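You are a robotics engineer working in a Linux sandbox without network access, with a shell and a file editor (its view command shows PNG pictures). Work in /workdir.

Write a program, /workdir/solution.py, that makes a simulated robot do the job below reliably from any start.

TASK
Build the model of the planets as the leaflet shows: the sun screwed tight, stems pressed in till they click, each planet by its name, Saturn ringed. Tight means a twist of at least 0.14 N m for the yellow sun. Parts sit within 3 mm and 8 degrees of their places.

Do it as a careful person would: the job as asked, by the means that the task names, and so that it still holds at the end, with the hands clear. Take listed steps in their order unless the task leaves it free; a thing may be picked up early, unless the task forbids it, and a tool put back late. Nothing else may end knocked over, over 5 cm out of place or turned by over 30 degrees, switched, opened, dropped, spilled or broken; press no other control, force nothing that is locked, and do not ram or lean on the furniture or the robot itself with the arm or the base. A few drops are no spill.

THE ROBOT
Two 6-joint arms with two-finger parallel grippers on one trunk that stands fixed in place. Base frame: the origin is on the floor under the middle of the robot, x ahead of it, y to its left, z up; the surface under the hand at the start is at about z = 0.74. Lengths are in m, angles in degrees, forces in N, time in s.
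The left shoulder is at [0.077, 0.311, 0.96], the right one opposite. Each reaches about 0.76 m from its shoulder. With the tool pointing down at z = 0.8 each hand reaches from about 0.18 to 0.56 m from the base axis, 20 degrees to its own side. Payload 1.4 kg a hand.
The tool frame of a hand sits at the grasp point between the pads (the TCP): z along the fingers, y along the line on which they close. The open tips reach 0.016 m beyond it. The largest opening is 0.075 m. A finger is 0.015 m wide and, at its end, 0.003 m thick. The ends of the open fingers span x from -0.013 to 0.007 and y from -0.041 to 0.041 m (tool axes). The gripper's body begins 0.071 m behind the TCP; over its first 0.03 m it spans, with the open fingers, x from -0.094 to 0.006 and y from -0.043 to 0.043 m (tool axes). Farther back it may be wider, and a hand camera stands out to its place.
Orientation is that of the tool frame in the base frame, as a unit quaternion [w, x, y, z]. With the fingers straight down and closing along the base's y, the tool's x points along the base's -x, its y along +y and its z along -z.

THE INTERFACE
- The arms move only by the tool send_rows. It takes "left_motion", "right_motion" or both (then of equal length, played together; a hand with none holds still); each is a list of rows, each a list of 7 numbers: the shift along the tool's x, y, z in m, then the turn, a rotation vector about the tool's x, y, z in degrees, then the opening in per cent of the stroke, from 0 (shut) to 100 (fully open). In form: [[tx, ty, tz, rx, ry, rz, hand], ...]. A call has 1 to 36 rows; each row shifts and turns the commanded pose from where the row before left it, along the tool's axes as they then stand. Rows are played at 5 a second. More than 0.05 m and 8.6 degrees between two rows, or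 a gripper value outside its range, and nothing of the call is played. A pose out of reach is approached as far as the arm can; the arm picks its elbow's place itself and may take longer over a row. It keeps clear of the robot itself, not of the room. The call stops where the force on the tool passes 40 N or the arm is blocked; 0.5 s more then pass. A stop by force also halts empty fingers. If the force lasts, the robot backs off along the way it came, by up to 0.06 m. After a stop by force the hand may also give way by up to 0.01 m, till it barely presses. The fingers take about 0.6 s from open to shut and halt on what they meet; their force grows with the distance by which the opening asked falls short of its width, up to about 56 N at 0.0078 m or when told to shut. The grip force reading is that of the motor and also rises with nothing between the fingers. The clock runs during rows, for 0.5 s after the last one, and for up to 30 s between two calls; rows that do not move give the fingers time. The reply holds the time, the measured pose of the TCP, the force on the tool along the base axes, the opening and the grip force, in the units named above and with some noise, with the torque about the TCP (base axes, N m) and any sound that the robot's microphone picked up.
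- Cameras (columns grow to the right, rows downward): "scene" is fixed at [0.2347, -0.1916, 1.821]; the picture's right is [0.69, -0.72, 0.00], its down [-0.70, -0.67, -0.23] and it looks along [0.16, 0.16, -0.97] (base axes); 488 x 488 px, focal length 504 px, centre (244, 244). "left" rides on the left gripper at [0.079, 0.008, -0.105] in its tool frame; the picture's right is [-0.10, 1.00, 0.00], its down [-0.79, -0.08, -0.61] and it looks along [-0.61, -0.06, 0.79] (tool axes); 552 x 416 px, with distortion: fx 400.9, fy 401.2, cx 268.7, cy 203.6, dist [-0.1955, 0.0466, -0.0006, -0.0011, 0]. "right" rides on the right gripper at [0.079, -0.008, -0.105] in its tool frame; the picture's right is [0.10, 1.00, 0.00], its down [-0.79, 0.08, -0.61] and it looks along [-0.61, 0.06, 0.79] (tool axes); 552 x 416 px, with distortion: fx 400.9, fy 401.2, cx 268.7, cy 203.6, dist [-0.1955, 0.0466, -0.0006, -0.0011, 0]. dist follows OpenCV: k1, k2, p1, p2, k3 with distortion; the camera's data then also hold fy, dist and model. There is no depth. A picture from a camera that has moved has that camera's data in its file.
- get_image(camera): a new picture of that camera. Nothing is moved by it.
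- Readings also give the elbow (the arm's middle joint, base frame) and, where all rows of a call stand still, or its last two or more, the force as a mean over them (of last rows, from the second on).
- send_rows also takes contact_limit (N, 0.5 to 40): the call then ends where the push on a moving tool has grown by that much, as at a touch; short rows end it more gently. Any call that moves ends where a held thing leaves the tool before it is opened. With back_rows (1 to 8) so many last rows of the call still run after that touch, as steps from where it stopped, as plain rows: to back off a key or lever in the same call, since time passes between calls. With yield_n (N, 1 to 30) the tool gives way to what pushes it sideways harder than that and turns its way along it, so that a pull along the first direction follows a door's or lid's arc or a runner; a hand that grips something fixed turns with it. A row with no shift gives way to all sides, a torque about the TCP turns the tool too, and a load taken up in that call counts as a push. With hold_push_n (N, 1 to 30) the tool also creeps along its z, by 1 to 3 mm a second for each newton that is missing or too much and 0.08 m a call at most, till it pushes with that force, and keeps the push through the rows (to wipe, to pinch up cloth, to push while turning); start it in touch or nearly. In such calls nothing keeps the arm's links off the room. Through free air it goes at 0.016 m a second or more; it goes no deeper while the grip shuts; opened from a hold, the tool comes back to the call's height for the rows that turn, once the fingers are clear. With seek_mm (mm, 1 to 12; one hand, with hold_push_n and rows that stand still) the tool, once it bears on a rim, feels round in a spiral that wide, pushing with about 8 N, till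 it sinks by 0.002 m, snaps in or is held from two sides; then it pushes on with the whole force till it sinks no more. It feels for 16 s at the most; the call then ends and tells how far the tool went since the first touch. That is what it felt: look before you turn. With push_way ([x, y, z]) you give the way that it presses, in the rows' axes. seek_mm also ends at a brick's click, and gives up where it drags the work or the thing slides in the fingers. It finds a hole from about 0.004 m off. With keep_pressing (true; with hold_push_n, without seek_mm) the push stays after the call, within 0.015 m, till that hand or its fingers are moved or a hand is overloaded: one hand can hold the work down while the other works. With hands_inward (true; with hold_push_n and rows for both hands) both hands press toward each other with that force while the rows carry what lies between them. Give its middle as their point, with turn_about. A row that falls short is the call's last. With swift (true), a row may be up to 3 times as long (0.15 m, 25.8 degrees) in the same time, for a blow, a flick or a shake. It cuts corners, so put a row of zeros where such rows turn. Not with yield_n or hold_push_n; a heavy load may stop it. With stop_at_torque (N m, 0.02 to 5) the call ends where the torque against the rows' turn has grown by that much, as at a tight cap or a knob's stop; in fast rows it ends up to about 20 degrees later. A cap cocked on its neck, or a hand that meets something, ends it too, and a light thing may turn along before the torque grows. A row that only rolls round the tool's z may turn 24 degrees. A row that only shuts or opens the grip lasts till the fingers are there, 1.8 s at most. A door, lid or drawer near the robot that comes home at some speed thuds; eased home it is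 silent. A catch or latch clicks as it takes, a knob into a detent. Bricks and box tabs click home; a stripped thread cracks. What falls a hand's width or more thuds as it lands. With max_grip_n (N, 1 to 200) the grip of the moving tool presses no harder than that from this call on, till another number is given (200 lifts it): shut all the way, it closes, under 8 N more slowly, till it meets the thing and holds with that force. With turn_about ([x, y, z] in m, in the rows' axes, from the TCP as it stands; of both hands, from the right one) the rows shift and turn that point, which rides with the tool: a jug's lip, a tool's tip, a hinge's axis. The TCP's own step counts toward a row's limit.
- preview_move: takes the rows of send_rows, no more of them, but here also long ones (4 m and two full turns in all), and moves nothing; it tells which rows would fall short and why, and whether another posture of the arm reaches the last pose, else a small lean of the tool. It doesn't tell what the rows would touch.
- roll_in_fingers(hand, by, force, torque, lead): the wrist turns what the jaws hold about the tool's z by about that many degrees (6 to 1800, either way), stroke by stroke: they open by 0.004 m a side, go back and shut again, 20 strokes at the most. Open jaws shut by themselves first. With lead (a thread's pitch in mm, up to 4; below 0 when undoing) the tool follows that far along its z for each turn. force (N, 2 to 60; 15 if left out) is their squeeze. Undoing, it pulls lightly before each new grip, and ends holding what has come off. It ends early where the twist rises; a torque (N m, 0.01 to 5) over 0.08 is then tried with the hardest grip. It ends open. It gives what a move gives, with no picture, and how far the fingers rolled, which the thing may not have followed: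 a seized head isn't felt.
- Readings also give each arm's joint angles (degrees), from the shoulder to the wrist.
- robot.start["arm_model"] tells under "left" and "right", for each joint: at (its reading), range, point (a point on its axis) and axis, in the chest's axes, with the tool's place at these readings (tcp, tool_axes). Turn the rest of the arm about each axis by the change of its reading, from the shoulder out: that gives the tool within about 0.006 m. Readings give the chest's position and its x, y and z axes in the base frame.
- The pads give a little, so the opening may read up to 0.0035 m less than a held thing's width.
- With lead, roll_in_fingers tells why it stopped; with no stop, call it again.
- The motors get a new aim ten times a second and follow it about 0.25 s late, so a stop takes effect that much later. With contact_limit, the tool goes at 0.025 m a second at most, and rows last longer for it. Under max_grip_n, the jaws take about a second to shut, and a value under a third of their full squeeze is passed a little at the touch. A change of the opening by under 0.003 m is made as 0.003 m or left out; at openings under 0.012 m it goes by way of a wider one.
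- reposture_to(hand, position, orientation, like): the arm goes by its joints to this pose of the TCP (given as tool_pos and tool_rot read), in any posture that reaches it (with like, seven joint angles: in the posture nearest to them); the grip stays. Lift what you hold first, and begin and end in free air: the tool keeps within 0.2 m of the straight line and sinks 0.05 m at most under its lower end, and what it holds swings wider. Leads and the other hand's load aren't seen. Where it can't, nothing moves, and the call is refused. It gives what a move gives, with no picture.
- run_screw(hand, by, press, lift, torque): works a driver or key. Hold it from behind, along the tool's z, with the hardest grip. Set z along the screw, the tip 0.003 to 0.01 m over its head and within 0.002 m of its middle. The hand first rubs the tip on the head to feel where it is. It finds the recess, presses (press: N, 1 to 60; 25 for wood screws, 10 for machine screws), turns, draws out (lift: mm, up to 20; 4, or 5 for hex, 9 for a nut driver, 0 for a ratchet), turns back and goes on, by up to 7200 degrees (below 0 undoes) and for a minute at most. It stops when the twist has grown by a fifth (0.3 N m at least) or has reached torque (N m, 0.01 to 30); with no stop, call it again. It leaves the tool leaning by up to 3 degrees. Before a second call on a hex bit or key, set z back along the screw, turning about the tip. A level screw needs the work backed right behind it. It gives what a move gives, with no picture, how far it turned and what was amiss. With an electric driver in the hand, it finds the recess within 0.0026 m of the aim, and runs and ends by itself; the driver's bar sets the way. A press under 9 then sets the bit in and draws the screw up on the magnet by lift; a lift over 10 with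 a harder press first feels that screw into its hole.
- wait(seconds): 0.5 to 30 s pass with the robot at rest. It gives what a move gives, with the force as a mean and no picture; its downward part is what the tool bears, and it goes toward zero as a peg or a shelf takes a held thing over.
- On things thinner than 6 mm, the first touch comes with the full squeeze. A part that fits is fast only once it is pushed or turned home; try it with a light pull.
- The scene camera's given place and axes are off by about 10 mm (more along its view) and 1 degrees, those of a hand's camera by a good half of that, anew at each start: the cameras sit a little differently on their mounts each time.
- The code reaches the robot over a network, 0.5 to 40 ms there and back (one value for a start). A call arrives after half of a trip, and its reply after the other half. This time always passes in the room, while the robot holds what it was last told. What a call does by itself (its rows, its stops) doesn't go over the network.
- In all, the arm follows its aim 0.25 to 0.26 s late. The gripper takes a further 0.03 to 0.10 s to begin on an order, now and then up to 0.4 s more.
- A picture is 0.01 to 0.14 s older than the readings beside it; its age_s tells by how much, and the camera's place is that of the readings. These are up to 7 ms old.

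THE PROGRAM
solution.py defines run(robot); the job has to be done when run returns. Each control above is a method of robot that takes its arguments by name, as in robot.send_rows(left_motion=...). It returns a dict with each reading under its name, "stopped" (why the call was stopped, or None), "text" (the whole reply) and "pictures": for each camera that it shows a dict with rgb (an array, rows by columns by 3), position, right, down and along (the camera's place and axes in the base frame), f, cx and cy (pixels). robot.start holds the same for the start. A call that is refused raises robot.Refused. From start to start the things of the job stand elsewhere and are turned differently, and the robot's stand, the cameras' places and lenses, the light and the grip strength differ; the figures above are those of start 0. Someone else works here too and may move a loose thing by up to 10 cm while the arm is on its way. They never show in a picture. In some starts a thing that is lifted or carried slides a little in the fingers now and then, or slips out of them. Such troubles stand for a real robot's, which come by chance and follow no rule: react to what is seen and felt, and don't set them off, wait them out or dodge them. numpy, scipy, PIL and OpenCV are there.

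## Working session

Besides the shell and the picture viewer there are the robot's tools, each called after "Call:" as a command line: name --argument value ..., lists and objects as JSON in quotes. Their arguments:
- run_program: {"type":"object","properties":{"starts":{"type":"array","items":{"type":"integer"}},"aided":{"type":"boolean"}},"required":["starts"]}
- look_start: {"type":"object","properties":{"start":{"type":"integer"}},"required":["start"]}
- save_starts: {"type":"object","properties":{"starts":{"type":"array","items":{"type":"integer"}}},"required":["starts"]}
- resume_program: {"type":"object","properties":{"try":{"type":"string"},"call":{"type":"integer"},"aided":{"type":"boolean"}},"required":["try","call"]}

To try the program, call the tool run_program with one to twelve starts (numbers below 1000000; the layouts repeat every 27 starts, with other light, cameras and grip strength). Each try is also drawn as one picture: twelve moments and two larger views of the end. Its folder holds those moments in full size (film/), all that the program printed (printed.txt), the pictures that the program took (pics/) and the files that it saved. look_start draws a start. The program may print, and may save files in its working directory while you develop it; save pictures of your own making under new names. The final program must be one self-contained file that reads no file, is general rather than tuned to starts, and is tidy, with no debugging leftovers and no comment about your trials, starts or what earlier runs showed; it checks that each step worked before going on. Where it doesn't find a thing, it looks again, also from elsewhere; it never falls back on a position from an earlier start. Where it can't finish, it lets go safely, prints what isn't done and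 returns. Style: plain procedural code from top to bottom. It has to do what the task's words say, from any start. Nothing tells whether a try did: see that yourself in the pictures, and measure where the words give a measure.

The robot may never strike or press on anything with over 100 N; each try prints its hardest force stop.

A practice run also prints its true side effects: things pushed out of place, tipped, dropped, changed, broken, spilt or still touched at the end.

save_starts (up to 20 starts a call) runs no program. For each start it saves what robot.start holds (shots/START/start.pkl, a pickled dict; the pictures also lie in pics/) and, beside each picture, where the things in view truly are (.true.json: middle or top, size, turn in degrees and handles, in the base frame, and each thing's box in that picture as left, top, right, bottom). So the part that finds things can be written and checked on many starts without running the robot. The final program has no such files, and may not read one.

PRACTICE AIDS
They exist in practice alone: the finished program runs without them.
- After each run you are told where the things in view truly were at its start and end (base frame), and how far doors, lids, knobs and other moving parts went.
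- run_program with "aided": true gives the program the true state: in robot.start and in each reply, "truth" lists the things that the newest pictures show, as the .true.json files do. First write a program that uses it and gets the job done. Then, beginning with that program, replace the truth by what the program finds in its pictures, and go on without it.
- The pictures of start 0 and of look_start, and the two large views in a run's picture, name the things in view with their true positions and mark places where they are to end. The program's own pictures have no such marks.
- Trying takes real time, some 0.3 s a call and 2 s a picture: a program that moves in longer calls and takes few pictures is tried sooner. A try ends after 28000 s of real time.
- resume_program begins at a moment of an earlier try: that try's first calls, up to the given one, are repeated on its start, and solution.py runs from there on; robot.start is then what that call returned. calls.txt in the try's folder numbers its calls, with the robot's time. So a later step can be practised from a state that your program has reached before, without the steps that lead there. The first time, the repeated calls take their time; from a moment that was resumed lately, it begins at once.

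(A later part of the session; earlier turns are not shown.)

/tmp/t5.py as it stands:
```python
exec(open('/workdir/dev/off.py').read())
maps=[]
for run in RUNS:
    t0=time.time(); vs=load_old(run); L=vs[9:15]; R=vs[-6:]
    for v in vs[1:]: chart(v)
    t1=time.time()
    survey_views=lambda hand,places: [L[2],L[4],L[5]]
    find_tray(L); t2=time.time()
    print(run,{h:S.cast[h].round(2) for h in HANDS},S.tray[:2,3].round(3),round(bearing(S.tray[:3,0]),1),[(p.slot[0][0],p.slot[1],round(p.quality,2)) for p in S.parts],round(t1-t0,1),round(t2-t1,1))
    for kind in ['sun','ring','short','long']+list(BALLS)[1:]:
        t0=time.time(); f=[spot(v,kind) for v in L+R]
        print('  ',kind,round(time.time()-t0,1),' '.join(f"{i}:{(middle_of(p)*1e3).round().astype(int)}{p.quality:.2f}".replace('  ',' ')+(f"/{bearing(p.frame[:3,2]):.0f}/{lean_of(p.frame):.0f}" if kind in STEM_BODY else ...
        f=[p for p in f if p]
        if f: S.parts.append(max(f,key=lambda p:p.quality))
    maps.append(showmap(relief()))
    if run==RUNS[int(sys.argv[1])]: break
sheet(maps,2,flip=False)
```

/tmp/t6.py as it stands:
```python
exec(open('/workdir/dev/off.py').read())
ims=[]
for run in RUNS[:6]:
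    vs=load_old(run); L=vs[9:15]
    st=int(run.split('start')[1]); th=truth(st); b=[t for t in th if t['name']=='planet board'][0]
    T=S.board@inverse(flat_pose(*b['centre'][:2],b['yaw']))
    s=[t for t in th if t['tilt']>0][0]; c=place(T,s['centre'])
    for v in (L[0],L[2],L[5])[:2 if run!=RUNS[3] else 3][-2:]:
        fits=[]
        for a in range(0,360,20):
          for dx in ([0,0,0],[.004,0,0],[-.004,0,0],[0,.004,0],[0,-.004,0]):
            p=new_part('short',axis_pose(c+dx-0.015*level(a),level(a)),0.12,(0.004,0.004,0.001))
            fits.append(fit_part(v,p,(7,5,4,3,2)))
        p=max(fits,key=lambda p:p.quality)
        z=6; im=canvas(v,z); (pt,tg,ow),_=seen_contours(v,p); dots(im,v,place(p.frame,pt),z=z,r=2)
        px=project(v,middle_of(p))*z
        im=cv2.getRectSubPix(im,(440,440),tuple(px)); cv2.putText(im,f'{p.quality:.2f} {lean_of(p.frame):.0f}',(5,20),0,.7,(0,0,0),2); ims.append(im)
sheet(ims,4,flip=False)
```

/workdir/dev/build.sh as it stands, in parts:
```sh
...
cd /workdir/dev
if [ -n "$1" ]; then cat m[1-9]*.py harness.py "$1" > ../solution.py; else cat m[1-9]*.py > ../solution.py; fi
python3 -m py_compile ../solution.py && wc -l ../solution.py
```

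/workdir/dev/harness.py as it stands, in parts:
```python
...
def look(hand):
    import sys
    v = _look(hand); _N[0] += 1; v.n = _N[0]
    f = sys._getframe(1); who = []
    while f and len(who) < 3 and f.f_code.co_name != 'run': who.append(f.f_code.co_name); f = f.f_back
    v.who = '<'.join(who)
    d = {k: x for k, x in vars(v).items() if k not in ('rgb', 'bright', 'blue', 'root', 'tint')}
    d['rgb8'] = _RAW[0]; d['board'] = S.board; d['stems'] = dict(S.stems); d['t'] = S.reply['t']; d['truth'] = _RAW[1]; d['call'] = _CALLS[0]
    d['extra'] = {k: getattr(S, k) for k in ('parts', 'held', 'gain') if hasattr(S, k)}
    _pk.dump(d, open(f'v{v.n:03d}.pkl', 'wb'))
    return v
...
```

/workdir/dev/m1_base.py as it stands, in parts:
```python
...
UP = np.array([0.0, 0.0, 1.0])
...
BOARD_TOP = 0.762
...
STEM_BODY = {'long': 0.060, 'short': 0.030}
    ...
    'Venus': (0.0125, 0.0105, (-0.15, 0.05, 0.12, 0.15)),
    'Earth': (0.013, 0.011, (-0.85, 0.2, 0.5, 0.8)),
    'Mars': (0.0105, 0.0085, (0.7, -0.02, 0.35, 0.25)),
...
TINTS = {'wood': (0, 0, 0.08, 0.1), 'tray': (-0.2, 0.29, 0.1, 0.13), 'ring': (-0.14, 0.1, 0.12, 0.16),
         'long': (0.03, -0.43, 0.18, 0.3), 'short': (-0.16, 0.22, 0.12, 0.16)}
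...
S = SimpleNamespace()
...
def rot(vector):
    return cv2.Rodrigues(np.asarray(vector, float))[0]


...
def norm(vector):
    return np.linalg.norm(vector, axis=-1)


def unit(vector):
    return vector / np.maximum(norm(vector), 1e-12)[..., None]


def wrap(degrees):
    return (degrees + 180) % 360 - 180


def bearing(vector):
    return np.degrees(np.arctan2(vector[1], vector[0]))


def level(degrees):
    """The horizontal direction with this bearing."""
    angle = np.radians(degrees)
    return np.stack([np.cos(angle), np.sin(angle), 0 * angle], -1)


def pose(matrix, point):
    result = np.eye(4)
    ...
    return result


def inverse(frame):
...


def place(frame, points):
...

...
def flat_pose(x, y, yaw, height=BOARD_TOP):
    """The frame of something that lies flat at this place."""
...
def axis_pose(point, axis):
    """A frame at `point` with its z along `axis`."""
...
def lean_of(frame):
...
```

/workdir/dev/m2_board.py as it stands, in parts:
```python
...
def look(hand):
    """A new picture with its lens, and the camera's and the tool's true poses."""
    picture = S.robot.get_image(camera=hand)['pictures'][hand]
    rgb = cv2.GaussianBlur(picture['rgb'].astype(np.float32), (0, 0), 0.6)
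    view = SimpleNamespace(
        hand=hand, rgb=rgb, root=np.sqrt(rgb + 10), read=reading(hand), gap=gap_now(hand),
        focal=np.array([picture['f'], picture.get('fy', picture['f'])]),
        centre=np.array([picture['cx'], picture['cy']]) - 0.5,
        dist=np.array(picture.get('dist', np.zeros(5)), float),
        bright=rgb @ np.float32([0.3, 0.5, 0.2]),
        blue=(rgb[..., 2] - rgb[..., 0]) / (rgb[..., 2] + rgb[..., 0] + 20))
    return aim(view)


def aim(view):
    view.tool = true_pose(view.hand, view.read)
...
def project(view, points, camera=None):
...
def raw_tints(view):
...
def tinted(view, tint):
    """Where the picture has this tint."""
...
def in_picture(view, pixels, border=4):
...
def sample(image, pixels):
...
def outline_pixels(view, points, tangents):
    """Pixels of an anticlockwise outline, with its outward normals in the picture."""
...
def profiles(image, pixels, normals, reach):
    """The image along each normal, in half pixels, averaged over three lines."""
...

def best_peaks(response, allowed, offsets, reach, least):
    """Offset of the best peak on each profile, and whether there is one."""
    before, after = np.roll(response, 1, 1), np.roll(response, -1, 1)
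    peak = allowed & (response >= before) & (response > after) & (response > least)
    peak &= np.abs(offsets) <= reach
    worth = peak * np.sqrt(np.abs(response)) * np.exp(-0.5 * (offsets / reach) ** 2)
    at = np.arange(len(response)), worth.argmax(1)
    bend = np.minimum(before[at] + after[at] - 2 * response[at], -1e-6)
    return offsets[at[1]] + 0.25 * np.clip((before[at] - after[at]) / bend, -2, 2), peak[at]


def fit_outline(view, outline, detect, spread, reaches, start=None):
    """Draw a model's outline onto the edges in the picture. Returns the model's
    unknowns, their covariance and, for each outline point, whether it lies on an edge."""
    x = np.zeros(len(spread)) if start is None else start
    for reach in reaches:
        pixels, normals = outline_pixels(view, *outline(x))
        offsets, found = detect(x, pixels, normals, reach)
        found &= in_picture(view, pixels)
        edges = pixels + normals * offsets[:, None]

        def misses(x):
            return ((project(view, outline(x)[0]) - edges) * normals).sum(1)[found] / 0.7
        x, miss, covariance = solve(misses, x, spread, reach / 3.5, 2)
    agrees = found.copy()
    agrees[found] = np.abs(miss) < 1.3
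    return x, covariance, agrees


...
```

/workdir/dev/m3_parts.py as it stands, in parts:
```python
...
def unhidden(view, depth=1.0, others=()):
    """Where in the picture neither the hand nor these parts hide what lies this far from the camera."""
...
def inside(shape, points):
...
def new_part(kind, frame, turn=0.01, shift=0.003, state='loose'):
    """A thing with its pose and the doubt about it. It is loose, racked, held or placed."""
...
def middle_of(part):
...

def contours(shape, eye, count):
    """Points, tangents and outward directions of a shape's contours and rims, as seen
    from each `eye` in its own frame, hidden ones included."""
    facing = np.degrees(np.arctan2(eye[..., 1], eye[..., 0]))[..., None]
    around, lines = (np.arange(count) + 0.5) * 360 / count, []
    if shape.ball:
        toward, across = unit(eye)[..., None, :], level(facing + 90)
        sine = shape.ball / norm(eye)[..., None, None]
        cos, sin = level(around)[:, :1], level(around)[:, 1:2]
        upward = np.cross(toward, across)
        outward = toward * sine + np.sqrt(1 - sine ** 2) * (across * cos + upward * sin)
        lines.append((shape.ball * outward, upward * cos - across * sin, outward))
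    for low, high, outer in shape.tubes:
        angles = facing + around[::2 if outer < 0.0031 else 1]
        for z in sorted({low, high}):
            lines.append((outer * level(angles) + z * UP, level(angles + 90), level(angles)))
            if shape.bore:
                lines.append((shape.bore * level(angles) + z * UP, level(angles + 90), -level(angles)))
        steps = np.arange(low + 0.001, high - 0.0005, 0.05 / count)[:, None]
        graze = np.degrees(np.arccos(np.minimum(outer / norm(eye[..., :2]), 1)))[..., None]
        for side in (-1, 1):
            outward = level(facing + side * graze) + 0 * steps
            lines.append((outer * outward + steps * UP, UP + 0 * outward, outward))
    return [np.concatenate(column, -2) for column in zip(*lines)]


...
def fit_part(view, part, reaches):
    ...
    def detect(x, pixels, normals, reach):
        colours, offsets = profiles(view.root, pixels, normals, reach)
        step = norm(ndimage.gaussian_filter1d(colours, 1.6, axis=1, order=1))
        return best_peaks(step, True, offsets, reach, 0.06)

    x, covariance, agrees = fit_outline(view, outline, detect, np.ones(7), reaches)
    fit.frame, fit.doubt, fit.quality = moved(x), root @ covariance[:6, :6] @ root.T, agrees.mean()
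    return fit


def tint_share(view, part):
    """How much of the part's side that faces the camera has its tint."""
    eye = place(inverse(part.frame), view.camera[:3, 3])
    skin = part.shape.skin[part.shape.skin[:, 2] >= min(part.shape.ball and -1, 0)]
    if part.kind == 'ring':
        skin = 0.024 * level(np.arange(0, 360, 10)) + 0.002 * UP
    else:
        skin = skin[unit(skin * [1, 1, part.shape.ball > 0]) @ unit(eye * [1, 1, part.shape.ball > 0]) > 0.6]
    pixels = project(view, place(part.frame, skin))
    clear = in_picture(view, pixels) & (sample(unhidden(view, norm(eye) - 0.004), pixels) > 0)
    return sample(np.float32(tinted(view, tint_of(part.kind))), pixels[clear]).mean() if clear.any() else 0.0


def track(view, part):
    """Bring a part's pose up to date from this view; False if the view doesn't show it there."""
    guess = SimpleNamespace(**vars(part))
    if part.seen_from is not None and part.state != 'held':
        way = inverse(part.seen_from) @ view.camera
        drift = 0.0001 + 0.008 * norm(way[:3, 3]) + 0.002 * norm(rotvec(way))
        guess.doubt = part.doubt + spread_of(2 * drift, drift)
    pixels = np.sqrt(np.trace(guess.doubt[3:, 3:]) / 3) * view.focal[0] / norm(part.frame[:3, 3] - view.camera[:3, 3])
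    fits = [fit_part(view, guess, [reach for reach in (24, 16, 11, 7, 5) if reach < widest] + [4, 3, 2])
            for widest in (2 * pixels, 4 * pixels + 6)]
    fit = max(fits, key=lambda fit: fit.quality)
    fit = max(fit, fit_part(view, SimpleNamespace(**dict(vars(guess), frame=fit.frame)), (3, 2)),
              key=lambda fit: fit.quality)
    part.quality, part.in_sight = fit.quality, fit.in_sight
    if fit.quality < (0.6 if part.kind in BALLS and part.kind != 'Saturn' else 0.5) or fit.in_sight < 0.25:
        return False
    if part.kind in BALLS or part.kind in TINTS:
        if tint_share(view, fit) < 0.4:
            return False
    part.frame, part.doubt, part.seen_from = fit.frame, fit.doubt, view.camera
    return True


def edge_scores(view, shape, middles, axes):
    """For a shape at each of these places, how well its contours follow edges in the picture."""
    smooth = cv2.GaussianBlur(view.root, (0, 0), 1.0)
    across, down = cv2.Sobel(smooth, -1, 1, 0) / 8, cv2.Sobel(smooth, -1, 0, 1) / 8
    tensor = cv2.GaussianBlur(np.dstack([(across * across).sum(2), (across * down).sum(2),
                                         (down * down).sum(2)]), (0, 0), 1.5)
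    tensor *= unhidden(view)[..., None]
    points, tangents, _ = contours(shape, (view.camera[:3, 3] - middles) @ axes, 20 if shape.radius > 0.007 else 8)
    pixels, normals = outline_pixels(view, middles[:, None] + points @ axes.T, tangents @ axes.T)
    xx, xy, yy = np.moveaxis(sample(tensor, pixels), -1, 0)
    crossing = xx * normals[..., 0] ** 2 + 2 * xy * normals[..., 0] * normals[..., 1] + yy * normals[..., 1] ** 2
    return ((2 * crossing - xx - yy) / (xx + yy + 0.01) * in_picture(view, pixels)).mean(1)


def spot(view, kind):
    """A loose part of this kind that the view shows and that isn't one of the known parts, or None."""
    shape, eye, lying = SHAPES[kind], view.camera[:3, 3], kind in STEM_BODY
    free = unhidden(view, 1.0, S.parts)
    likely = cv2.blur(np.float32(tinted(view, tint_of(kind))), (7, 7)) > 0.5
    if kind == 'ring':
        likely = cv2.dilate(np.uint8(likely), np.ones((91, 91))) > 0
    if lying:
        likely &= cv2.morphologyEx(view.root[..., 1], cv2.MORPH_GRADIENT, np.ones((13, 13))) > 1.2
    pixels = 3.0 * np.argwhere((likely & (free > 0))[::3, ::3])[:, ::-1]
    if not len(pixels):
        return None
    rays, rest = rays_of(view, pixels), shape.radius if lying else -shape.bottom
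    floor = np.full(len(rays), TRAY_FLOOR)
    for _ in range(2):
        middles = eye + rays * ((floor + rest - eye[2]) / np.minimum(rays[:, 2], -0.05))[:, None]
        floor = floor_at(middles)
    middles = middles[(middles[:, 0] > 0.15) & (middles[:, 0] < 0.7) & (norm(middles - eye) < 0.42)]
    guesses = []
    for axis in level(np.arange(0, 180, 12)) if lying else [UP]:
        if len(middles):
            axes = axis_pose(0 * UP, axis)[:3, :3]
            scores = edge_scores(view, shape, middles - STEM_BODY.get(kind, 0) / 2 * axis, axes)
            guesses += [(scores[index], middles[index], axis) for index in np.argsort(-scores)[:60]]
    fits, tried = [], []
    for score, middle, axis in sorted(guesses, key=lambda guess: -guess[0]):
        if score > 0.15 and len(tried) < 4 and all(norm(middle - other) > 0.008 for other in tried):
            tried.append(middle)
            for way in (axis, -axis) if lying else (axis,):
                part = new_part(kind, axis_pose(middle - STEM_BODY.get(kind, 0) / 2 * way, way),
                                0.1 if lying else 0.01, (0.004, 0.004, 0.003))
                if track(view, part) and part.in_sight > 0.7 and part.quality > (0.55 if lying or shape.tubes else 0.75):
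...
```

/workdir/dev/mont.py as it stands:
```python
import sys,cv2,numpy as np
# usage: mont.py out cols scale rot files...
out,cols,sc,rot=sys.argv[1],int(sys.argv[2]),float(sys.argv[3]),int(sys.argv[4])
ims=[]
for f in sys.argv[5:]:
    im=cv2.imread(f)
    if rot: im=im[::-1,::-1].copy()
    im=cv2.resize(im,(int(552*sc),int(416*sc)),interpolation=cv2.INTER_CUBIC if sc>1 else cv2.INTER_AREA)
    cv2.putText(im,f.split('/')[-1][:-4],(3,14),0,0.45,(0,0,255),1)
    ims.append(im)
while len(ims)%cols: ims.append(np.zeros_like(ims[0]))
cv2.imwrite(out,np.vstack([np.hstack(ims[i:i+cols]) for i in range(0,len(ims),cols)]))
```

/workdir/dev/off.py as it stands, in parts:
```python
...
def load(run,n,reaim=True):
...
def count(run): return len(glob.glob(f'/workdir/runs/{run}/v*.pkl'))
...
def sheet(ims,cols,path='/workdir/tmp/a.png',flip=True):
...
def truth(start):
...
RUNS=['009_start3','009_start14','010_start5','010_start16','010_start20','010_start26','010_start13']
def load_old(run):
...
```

View /workdir/tmp/a.png

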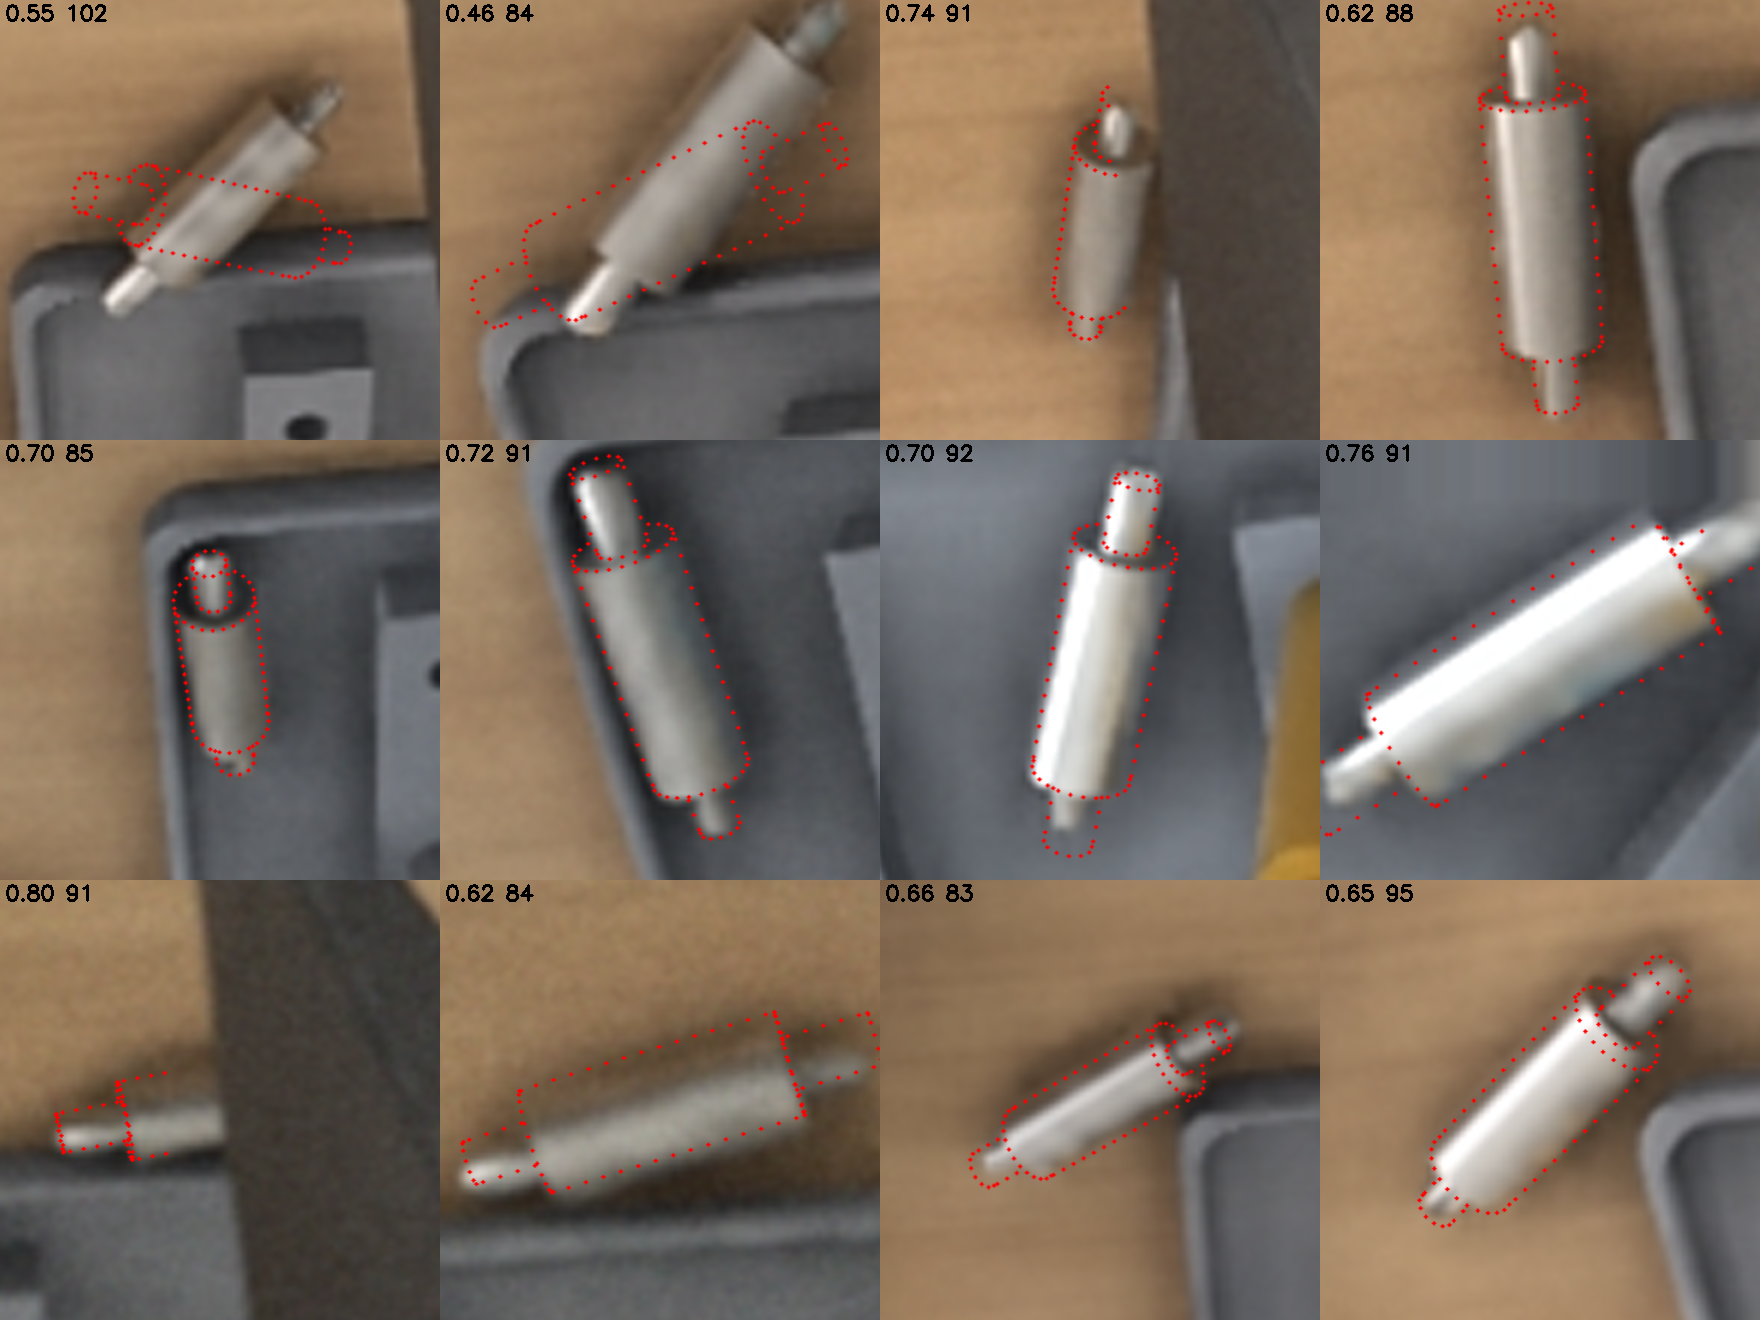

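```bash
cd /workdir/dev
python3 - <<'EOF'
s=open('m2_board.py').read()
s=s.replace('''    return aim(view)


def aim(''','''    across, down = cv2.Sobel(view.root, -1, 1, 0) / 8, cv2.Sobel(view.root, -1, 0, 1) / 8
    view.grain = cv2.GaussianBlur(np.dstack([(across * across).sum(2), (across * down).sum(2),
                                             (down * down).sum(2)]), (0, 0), 1.3)
    return aim(view)


def aim(''')
s=s.replace('''def best_peaks(''','''def crossing(view, pixels, normals):
    """From -1 to 1: how clearly an edge crosses each normal squarely."""
    xx, xy, yy = np.moveaxis(sample(view.grain, pixels), -1, 0)
    x, y = np.moveaxis(normals, -1, 0)
    return (2 * (xx * x * x + 2 * xy * x * y + yy * y * y) - xx - yy) / (xx + yy + 0.012)


def best_peaks(''')
open('m2_board.py','w').write(s)
s=open('harness.py').read()
s=s.replace("'root', 'tint')","'root', 'grain')")
open('harness.py','w').write(s)

s=open('m3_parts.py').read()
a=s.index('def contours('); b=s.index('def tint_share(')
s=s[:a]+'''def gleams(part):
    """Whether this is a silver stem on its side. It mirrors the table then, and shows
    only the band that mirrors the room above."""
    return part.kind == 'short' and 45 < lean_of(part.frame) < 135


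def contours(shape, eye, count, sky=None):
    """Points, tangents and outward directions of a shape's contours and rims, as seen from
    each `eye` in its own frame, hidden ones included; or those of the band that mirrors `sky`."""
    facing = np.degrees(np.arctan2(eye[..., 1], eye[..., 0]))[..., None]
    around, lines = (np.arange(count) + 0.5) * 360 / count, []
    if shape.ball:
        toward, across = unit(eye)[..., None, :], level(facing + 90)
        sine = shape.ball / norm(eye)[..., None, None]
        cos, sin = level(around)[:, :1], level(around)[:, 1:2]
        upward = np.cross(toward, across)
        outward = toward * sine + np.sqrt(1 - sine ** 2) * (across * cos + upward * sin)
        lines.append((shape.ball * outward, upward * cos - across * sin, outward))
    for low, high, outer in shape.tubes:
        steps = np.arange(low + 0.001, high - 0.0005, 0.05 / count)[:, None]
        if sky is None:
            middle, half = facing, np.degrees(np.arccos(np.minimum(outer / norm(eye[..., :2]), 1)))[..., None]
            angles = facing + around[::2 if outer < 0.0031 else 1]
        else:
            middle, half = facing + wrap(bearing(sky) - facing) / 2, 48
            angles = middle + np.linspace(-36, 36, count // 4)
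        for z in sorted({low, high}):
            outward = level(angles) if sky is None else np.sign(2 * z - low - high) * UP + 0 * level(angles)
            lines.append((outer * level(angles) + z * UP, level(angles + 90), outward))
            if shape.bore:
                lines.append((shape.bore * level(angles) + z * UP, level(angles + 90), -outward))
        for side in (-1, 1):
            outward = level(middle + side * half) + 0 * steps
            lines.append((outer * outward + steps * UP, UP + 0 * outward,
                          outward if sky is None else level(middle + side * (half + 70)) + 0 * steps))
    return [np.concatenate(column, -2) for column in zip(*lines)]


def seen_contours(view, part):
    """Those of a part's contours that nothing hides, and their share of all that face the camera."""
    shape, eye = part.shape, place(inverse(part.frame), view.camera[:3, 3])
    sky = part.frame[2, :3] if gleams(part) else None
    points, tangents, outward = contours(shape, eye, 48 if shape.radius > 0.007 else 24, sky)
    steps = np.arange(0.0005, 0.06, 0.0005)[:, None]
    starts, rays = (points + 0.0002 * outward)[:, None], unit(eye - points)[:, None] * steps
    sunk = part.kind in STEM_BODY and part.state in ('racked', 'placed')
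    shown = ~inside(shape, starts + rays).any(1) & (points[:, 2] >= (0 if sunk else shape.bottom) - 1e-6)
    if part.kind in ('ring', 'Saturn'):
        shown &= ~inside(shape, starts - rays).any(1)
    pixels = project(view, place(part.frame, points))
    others = [other for other in S.parts if norm(middle_of(other) - middle_of(part)) > 0.005]
    clear = in_picture(view, pixels) & (sample(unhidden(view, norm(eye) - 0.004, others), pixels) > 0)
    return [line[shown & clear] for line in (points, tangents, outward)], clear[shown].mean()


def fit_part(view, part, reaches):
    """The part as this view shows it, with the share of its contours that is in sight
    and the share of those that lie on edges."""
    (points, tangents, outward), in_sight = seen_contours(view, part)
    fit = SimpleNamespace(**dict(vars(part), in_sight=in_sight, quality=0.0))
    if len(points) < 12:
        return fit
    root = np.linalg.cholesky(part.doubt + 1e-12 * np.eye(6))
    pale = view.root.min(2)

    def moved(x):
        change = root @ x[:6]
        return pose(rot(change[:3]) @ part.frame[:3, :3], part.frame[:3, 3] + change[3:])

    def outline(x):
        frame = moved(x)
        return place(frame, points + 0.0002 * x[6] * outward), tangents @ frame[:3, :3].T

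    def detect(x, pixels, normals, reach):
        colours, offsets = profiles(pale if gleams(part) else view.root, pixels, normals, reach)
        step = ndimage.gaussian_filter1d(colours, 1.6, axis=1, order=1)
        if gleams(part):
            out = project(view, place(moved(x), points + 0.001 * outward)) - pixels
            step = -1.5 * step * np.sign((out * normals).sum(1))[:, None]
        square = crossing(view, pixels[:, None] + normals[:, None] * offsets[:, None], normals[:, None])
        return best_peaks(step if gleams(part) else norm(step), square > 0.3, offsets, reach, 0.07)

    x, covariance, agrees = fit_outline(view, outline, detect, np.ones(7), reaches)
    fit.frame, fit.doubt = moved(x), root @ covariance[:6, :6] @ root.T
    fit.quality = agrees.mean() * (norm(x[:6]) < 5)
    return fit


'''+s[b:]
a=s.index('def edge_scores('); b=s.index('def spot(')
s=s[:a]+'''def edge_scores(view, part, middles):
    """For the part at each of these places, how well its contours follow edges in the picture."""
    axes, origins = part.frame[:3, :3], middles + part.frame[:3, 3] - middle_of(part)
    points, tangents, _ = contours(part.shape, (view.camera[:3, 3] - origins) @ axes,
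                                   20 if part.shape.radius > 0.007 else 8, axes[2] if gleams(part) else None)
    pixels, normals = outline_pixels(view, origins[:, None] + points @ axes.T, tangents @ axes.T)
    return (crossing(view, pixels, normals) * in_picture(view, pixels) * sample(unhidden(view), pixels)).mean(1)


'''+s[b:]
s=s.replace('''            axes = axis_pose(0 * UP, axis)[:3, :3]
            scores = edge_scores(view, shape, middles - STEM_BODY.get(kind, 0) / 2 * axis, axes)
''','''            scores = edge_scores(view, new_part(kind, axis_pose(0 * UP, axis)), middles)
''')
s=s.replace("    if lying:\n        likely &= cv2.morphologyEx(view.root[..., 1], cv2.MORPH_GRADIENT, np.ones((13, 13))) > 1.2\n",
"    if kind == 'short':\n        likely = cv2.morphologyEx(view.root.min(2), cv2.MORPH_TOPHAT, np.ones((27, 27))) > 1.3\n        likely &= cv2.erode(np.uint8(likely), np.ones((4, 4))) > 0\n")
open('m3_parts.py','w').write(s)
EOF
sed -i 's/fits.append(fit_part(v,p,(7,5,4,3,2)))/q=fit_part(v,p,(7,5,4,3,2)); q.doubt=p.doubt; fits.append(fit_part(v,q,(3,2)))/; s/for a in range(0,360,20)/for a in range(0,360,15)/' /tmp/t6.py
cat >> /tmp/t6.py <<'EOF'
v=load('010_start20',count('010_start20')-1)
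p=spot(v,'Earth'); px=project(v,p.frame[:3,3]); uu,vv=np.meshgrid(np.arange(-12,13,4),np.arange(-12,13,4))
t=sample(raw_tints(v)-S.cast['right'],px+np.stack([uu,vv],-1)).reshape(-1,2); print(t[np.argsort(t[:,1])].round(2).T)
EOF
python3 /tmp/t6.py
```

```text
[[-0.81 -0.8  -0.82 -0.82 -0.76 -0.82 -0.78 -0.77 -0.84 -0.77 -0.74 -0.77 -0.81 -0.87 -0.86 -0.78 -0.71 -0.7  -0.81 -0.86 -0.86 -0.84 -0.88 -0.89 -0.79 -0.81 -0.88 -0.67 -0.64 -0.8  -0.87 -0.86
  -0.78 -0.77 -0.93 -0.86 -0.69 -0.71 -0.94 -0.93 -0.81 -0.89 -0.88 -0.95 -0.82 -0.91 -0.84 -0.87 -0.93]
 [-0.31 -0.3  -0.3  -0.29 -0.25 -0.25 -0.25 -0.24 -0.24 -0.19 -0.17 -0.14 -0.13 -0.1  -0.05 -0.03 -0.02 -0.01  0.01  0.01  0.05  0.06  0.17  0.23  0.29  0.3   0.31  0.32  0.33  0.35  0.35  0.39
   0.43  0.5   0.55  0.58  0.59  0.6   0.65  0.66  0.67  0.68  0.68  0.69  0.71  0.72  0.73  0.73  0.74]]
```

View /workdir/tmp/a.png

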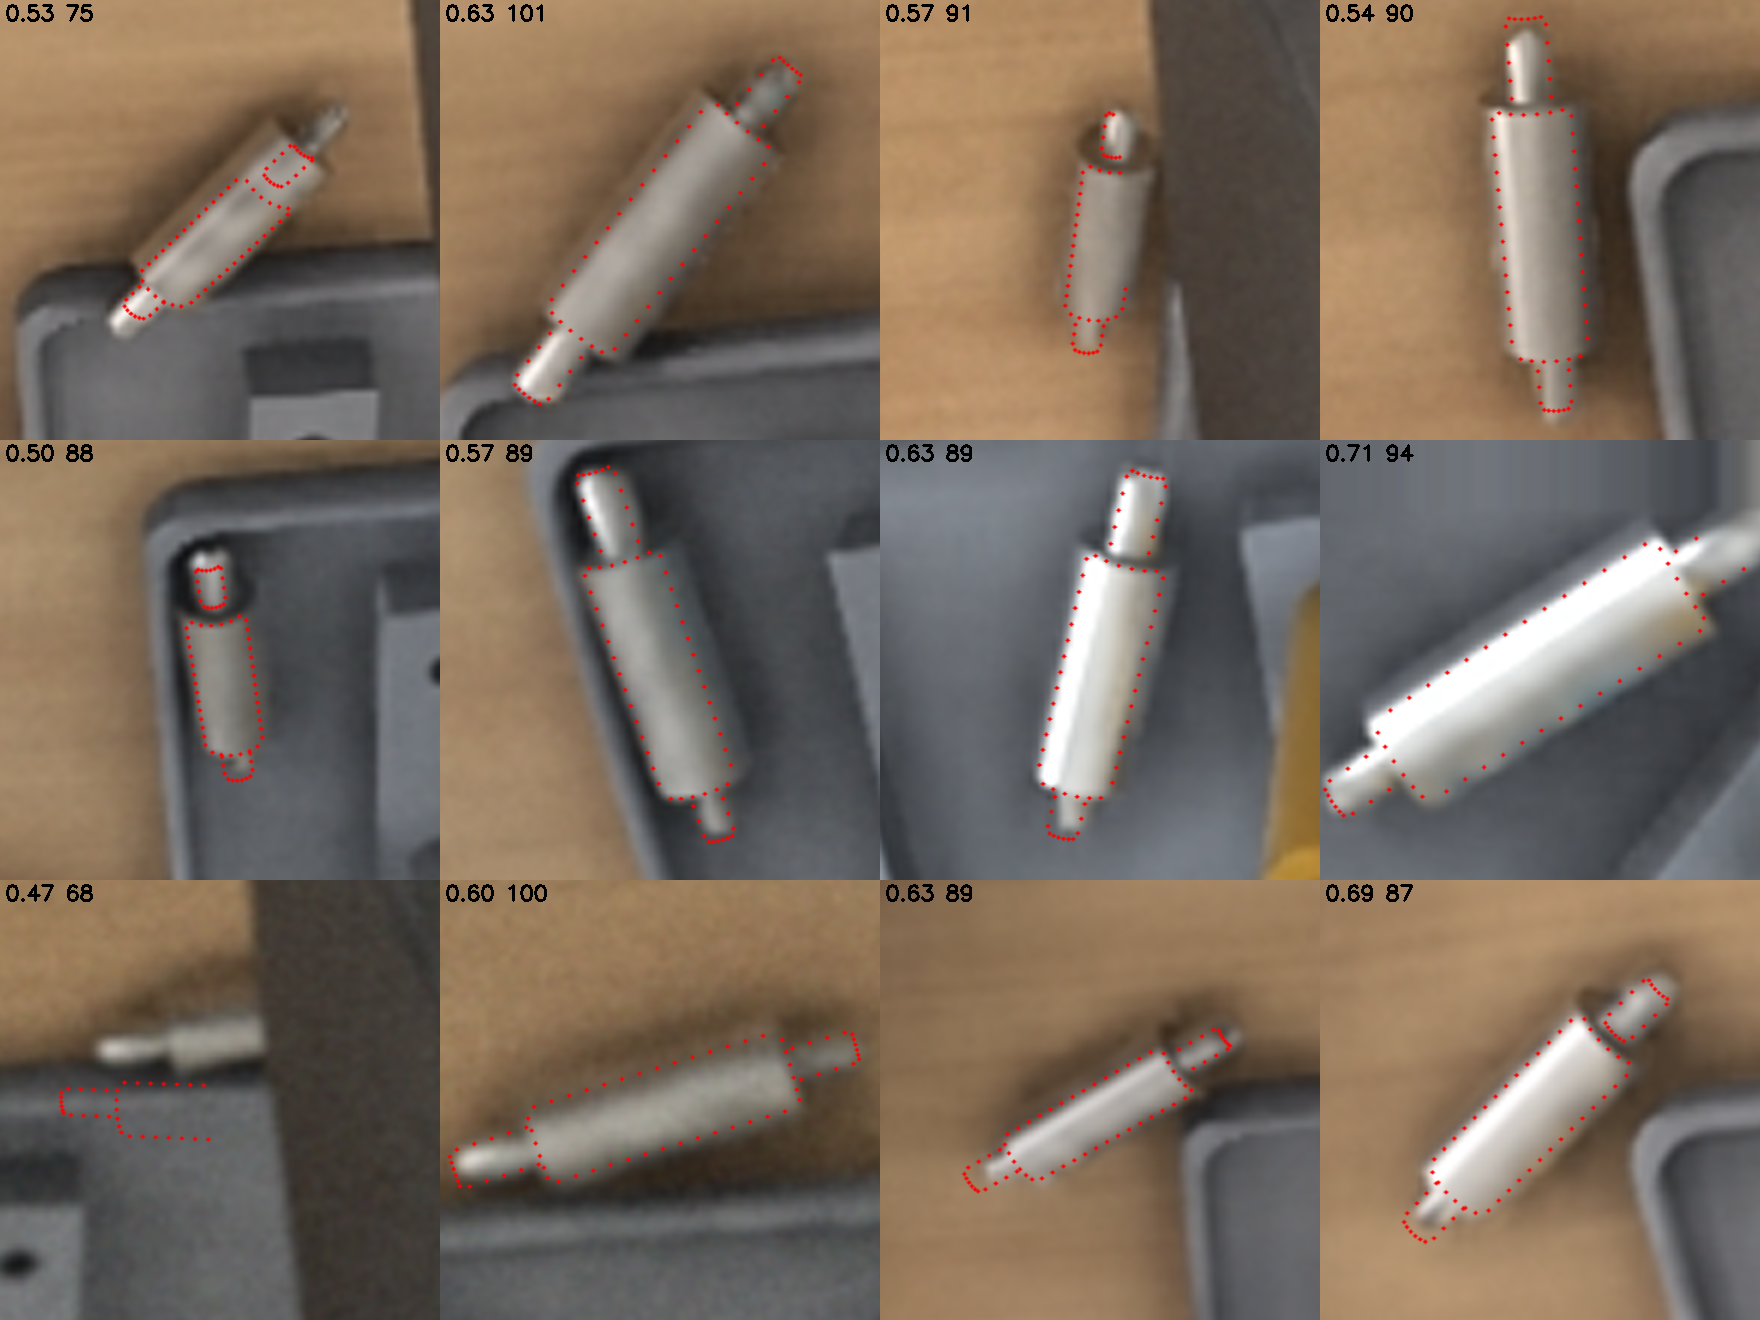

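```bash
cd /workdir; ls runs/008_start12/pics/*.png | tr '\n' ' ' | sed 's#runs/008_start12/pics/##g'; python3 dev/mont.py tmp/a.png 5 0.6 1 $(ls runs/008_start12/pics/*_left.png | tail -n 20)
```

```text
000_left.png 000_right.png 000_scene.png 003_left.png 007_left.png 012_left.png 017_right.png 019_right.png 021_right.png 
```

View /workdir/tmp/a.png

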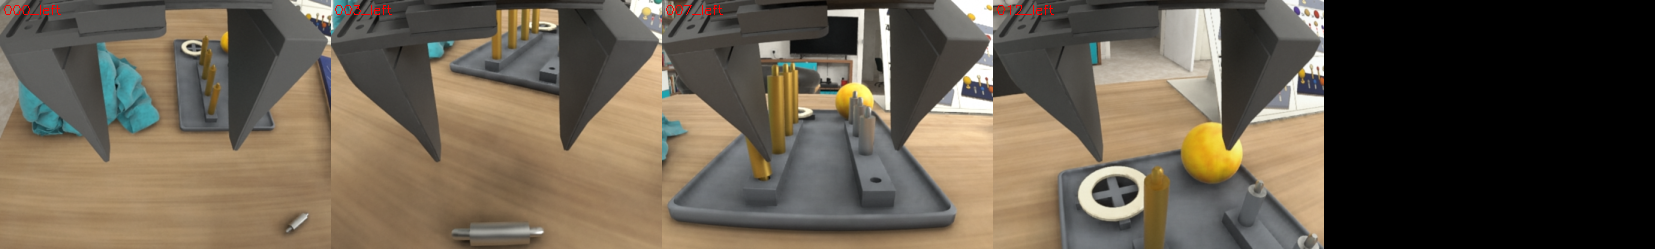

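```bash
cd /workdir; python3 - <<'EOF'
import cv2,numpy as np
a=cv2.imread('runs/008_start12/pics/003_left.png')[::-1,::-1][355:416,190:370]
b=cv2.imread('runs/008_start12/pics/007_left.png')[::-1,::-1][90:300,170:380]
a=cv2.resize(a,None,fx=6,fy=6,interpolation=cv2.INTER_CUBIC); b=cv2.resize(b,None,fx=3.5,fy=3.5,interpolation=cv2.INTER_CUBIC)
o=np.zeros((366+735,1080,3),np.uint8); o[:366]=a; o[366:,:735]=b; cv2.imwrite('tmp/a.png',o)
EOF
```

```text
(no output)
```

View /workdir/tmp/a.png

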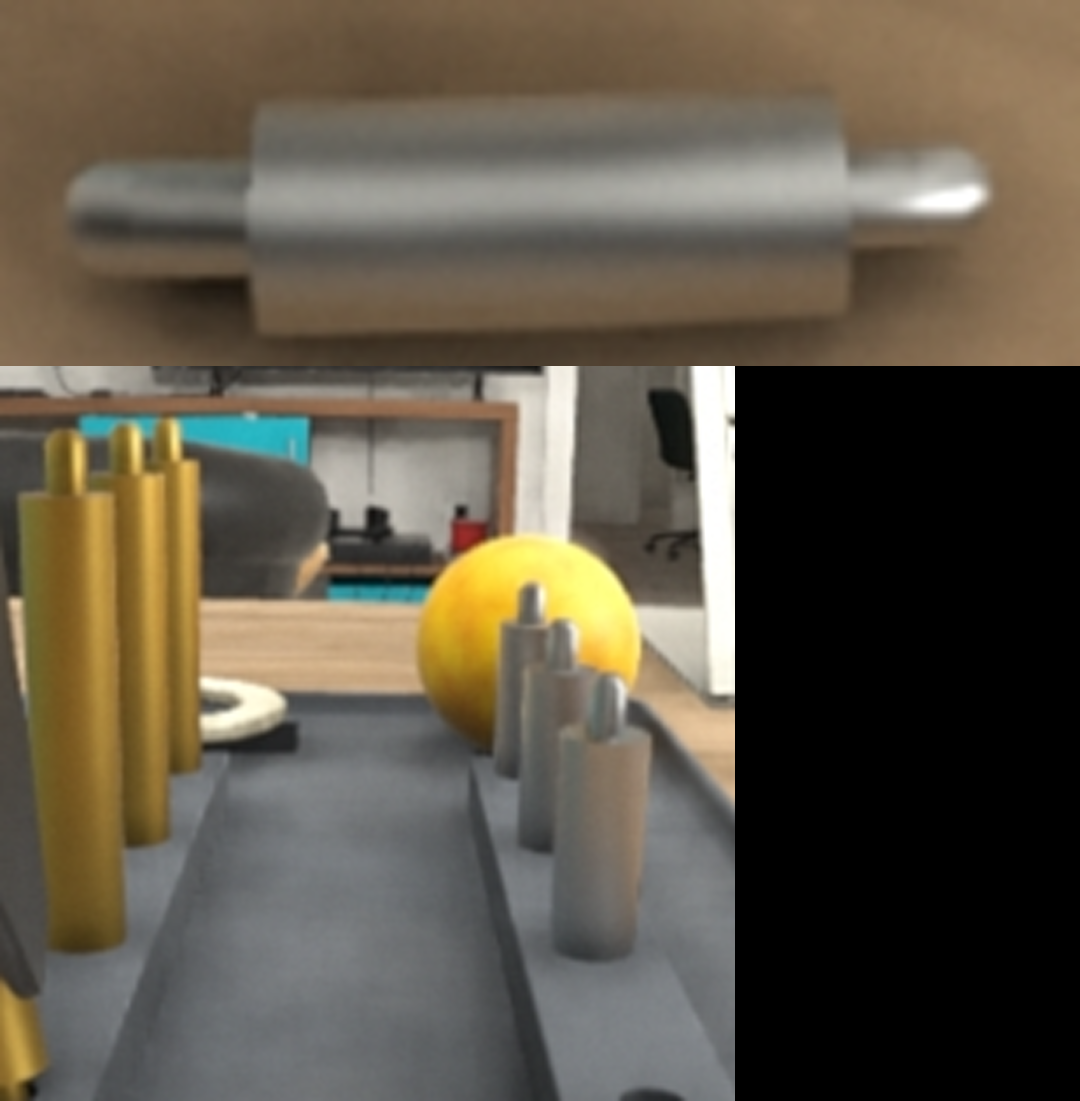

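```bash
cd /workdir/dev; python3 - <<'EOF'
s=open('m3_parts.py').read()
s=s.replace('''    pale = view.root.min(2)

''','''
''')
s=s.replace('''        colours, offsets = profiles(pale if gleams(part) else view.root, pixels, normals, reach)
        step = ndimage.gaussian_filter1d(colours, 1.6, axis=1, order=1)
        if gleams(part):
            out = project(view, place(moved(x), points + 0.001 * outward)) - pixels
            step = -1.5 * step * np.sign((out * normals).sum(1))[:, None]
        square = crossing(view, pixels[:, None] + normals[:, None] * offsets[:, None], normals[:, None])
        return best_peaks(step if gleams(part) else norm(step), square > 0.3, offsets, reach, 0.07)
''','''        colours, offsets = profiles(view.root, pixels, normals, reach)
        step = ndimage.gaussian_filter1d(colours, 1.6, axis=1, order=1)
        allowed = crossing(view, pixels[:, None] + normals[:, None] * offsets[:, None], normals[:, None]) > 0.15
        if gleams(part):
            out = project(view, place(moved(x), points + 0.001 * outward)) - pixels
            allowed &= (step @ [-0.5, 0, 1]) * (out * normals).sum(1)[:, None] < 0
        return best_peaks(norm(step), allowed, offsets, reach, 0.07)
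''')
s=s.replace('''    x, covariance, agrees = fit_outline(view, outline, detect, np.ones(7), reaches)
    fit.frame, fit.doubt = moved(x), root @ covariance[:6, :6] @ root.T
    fit.quality = agrees.mean() * (norm(x[:6]) < 5)
''','''    blur = 0.0005 * view.focal[0] / norm(part.frame[:3, 3] - view.camera[:3, 3]) if gleams(part) else 0
    x, covariance, agrees = fit_outline(view, outline, detect, np.ones(7), [reach + blur for reach in reaches], blur)
    fit.frame, fit.doubt = moved(x), root @ covariance[:6, :6] @ root.T
    fit.quality = agrees.mean() * (norm(x[:6]) < 5)
    if gleams(part):
        sides = np.where(tangents[:, 2] > 0, np.sign(np.cross(points, part.frame[2, :3])[:, 2]), 2 * outward[:, 2])
        fit.quality = (fit.quality * min(agrees[sides == side].mean() for side in set(sides))) ** 0.5
''')
s=s.replace("np.arange(low + 0.001, high - 0.0005, 0.05 / count)","np.arange(low + 0.0015, high - 0.001, 0.05 / count)")
s=s.replace('''            lines.append((outer * level(angles) + z * UP, level(angles + 90), outward))
''','''            edge = 0.7 * outer if outer < 0.0031 and z in (shape.bottom, shape.top) else outer
            lines.append((edge * level(angles) + z * UP, level(angles + 90), outward))
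''')
open('m3_parts.py','w').write(s)
s=open('m2_board.py').read()
s=s.replace('''def fit_outline(view, outline, detect, spread, reaches, start=None):
    """Draw a model's outline onto the edges in the picture. Returns the model's
    unknowns, their covariance and, for each outline point, whether it lies on an edge."""
    x = np.zeros(len(spread)) if start is None else start''','''def fit_outline(view, outline, detect, spread, reaches, blur=0.0):
    """Draw a model's outline onto the edges in the picture. Returns the model's
    unknowns, their covariance and, for each outline point, whether it lies on an edge."""
    x = np.zeros(len(spread))''')
s=s.replace("* normals).sum(1)[found] / 0.7","* normals).sum(1)[found] / (0.7 + 0.7 * blur)")
open('m2_board.py','w').write(s)
s=open('m1_base.py').read()
s=s.replace("(-0.85, 0.2, 0.5, 0.8)","(-0.85, 0.62, 0.4, 0.25)")
open('m1_base.py','w').write(s)
s=open('m3_parts.py').read()
s=s.replace("        if tint_share(view, fit) < 0.4:","        if tint_share(view, fit) < (0.15 if part.kind == 'Earth' else 0.4):")
s=s.replace("    if kind == 'ring':\n        likely = cv2.dilate(np.uint8(likely), np.ones((91, 91))) > 0","    if kind in ('ring', 'Earth'):\n        likely = cv2.dilate(np.uint8(likely), np.ones((round(2500 * shape.radius),) * 2)) > 0")
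s=s.replace('''        likely = cv2.morphologyEx(view.root.min(2), cv2.MORPH_TOPHAT, np.ones((27, 27))) > 1.3
        likely &= cv2.erode(np.uint8(likely), np.ones((4, 4))) > 0
''','''        likely &= cv2.morphologyEx(cv2.blur(view.root[..., 2], (5, 5)), cv2.MORPH_TOPHAT, np.ones((31, 31))) > 1.2
''')
open('m3_parts.py','w').write(s)
EOF
sed -i "s/print(run,{h:S.cast\[h\].round(2) for h in HANDS},/print(run,/; s/round(p.quality,2)) for p in S.parts\]/float(round(p.quality,2))) for p in S.parts]/; s/for kind in \['sun','ring','short','long'\]+list(BALLS)\[1:\]/for kind in sys.argv[2].split(',')/" /tmp/t5.py
python3 /tmp/t5.py 6 sun,ring,short
```

```text
009_start3 [0.55  0.361] -1.5 [('l', 0, 1.0), ('l', 1, 0.82), ('l', 2, 0.83), ('l', 3, 0.76), ('s', 1, 0.77), ('s', 2, 0.75), ('s', 3, 0.85)] 2.9 2.6
   sun 1.0 2:[643 310 770]0.98 3:[644 310 771]1.00 4:[645 310 770]0.98
   ring 5.5 4:[643 399 756]0.91
   short 5.8 8:[461 -49 765]0.55/-84/92
009_start14 [0.527 0.476] 0.5 [('l', 0, 0.84), ('l', 1, 0.0), ('l', 2, 1.0), ('l', 3, 0.79), ('s', 1, 0.69), ('s', 2, 0.62), ('s', 3, 0.72)] 2.6 2.1
   sun 1.2 2:[622 428 770]1.00 3:[624 427 771]1.00 4:[624 429 772]1.00 5:[624 429 771]1.00
   ring 5.1 4:[619 517 758]0.91 5:[623 518 754]0.85
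   short 5.9 
010_start5 [0.529 0.428] 0.7 [('l', 0, 0.79), ('l', 1, 0.81), ('l', 2, 0.86), ('l', 3, 0.77), ('s', 1, 0.66), ('s', 2, 0.69), ('s', 3, 0.8)] 2.3 2.5
   sun 0.9 2:[623 381 771]1.00 3:[627 381 770]0.98 4:[626 383 771]0.94
   ring 4.8 4:[621 471 757]0.88
   short 5.9 0:[423 353 751]0.68/4/90 2:[423 352 752]0.65/3/91 7:[393 43 769]0.58/-115/92 8:[499 60 765]0.60/63/94
010_start16 [0.527 0.379] 1.5 [('l', 0, 0.87), ('l', 1, 0.83), ('l', 2, 0.84), ('l', 3, 0.75), ('s', 1, 0.71), ('s', 2, 0.72), ('s', 3, 0.75)] 2.3 2.6
   sun 1.0 5:[622 334 772]1.00
   ring 5.2 2:[627 421 747]0.77 4:[619 423 755]0.86
   short 5.6 0:[422 379 752]0.77/159/91 2:[504 189 766]0.63/-17/97 5:[424 377 752]0.76/-20/94
010_start20 [0.542 0.363] -1.6 [('l', 0, 0.86), ('l', 1, 0.88), ('l', 2, 0.83), ('l', 3, 0.72), ('s', 1, 0.72), ('s', 2, 0.66), ('s', 3, 0.0)] 2.2 2.3
   sun 1.0 2:[633 312 771]0.95 4:[637 312 771]0.90
   ring 5.2 4:[636 400 755]0.88
   short 5.6 
010_start26 [0.541 0.471] -0.0 [('l', 0, 0.91), ('l', 1, 0.83), ('l', 2, 0.84), ('l', 3, 0.79), ('s', 1, 0.64), ('s', 2, 0.71), ('s', 3, 0.0)] 2.4 2.5
   sun 1.0 2:[635 421 771]1.00 3:[636 422 773]0.97 4:[638 423 772]0.98
   ring 4.8 3:[636 510 755]0.97 4:[635 511 756]0.82
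   short 5.6 1:[377 299 762]0.68/-33/106 2:[403 374 747]0.80/123/91
010_start13 [0.538 0.188] 2.1 [('l', 0, 0.83), ('l', 1, 1.0), ('l', 2, 0.78), ('l', 3, 0.75), ('s', 0, 0.54), ('s', 1, 0.64), ('s', 2, 0.67), ('s', 3, 0.72)] 2.0 2.3
   sun 1.1 2:[634 145 770]1.00 3:[635 147 772]1.00 4:[637 147 771]0.96
   ring 5.2 4:[631 234 755]0.88 5:[633 234 752]0.86
   short 5.7 
```

```bash
cd /workdir/dev; cat > /tmp/t7.py <<'EOF'
exec(open('/workdir/dev/off.py').read())
ims=[]
for run in RUNS[:6]:
    vs=load_old(run); L=vs[9:15]
    st=int(run.split('start')[1]); th=truth(st); b=[t for t in th if t['name']=='planet board'][0]
    T=S.board@inverse(flat_pose(*b['centre'][:2],b['yaw']))
    s=[t for t in th if t['tilt']>0][0]; c=place(T,s['centre'])
    v=L[2]; px=project(v,c)
    t=raw_tints(v)-S.cast['left']; g=t[...,1]-t[...,0]
    th_=cv2.morphologyEx(cv2.blur(v.root[..., 2], (5, 5)), cv2.MORPH_TOPHAT, np.ones((31, 31)))
    row=[v.d['rgb8'][...,::-1].copy(),np.clip(g*400+40,0,255),np.clip(v.root[...,2]*25-150,0,255),np.clip(th_*80,0,255),tinted(v,TINTS['short'])*255]
    col=[]
    for im in row:
        im=np.uint8(im); im=im if im.ndim==3 else np.dstack([im]*3)
        col.append(cv2.resize(cv2.getRectSubPix(im,(100,100),tuple(px)),None,fx=2.4,fy=2.4,interpolation=cv2.INTER_CUBIC))
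    ims.append(np.vstack(col))
sheet(ims,6,flip=False)
EOF
python3 /tmp/t7.py
```

```text
(no output)
```

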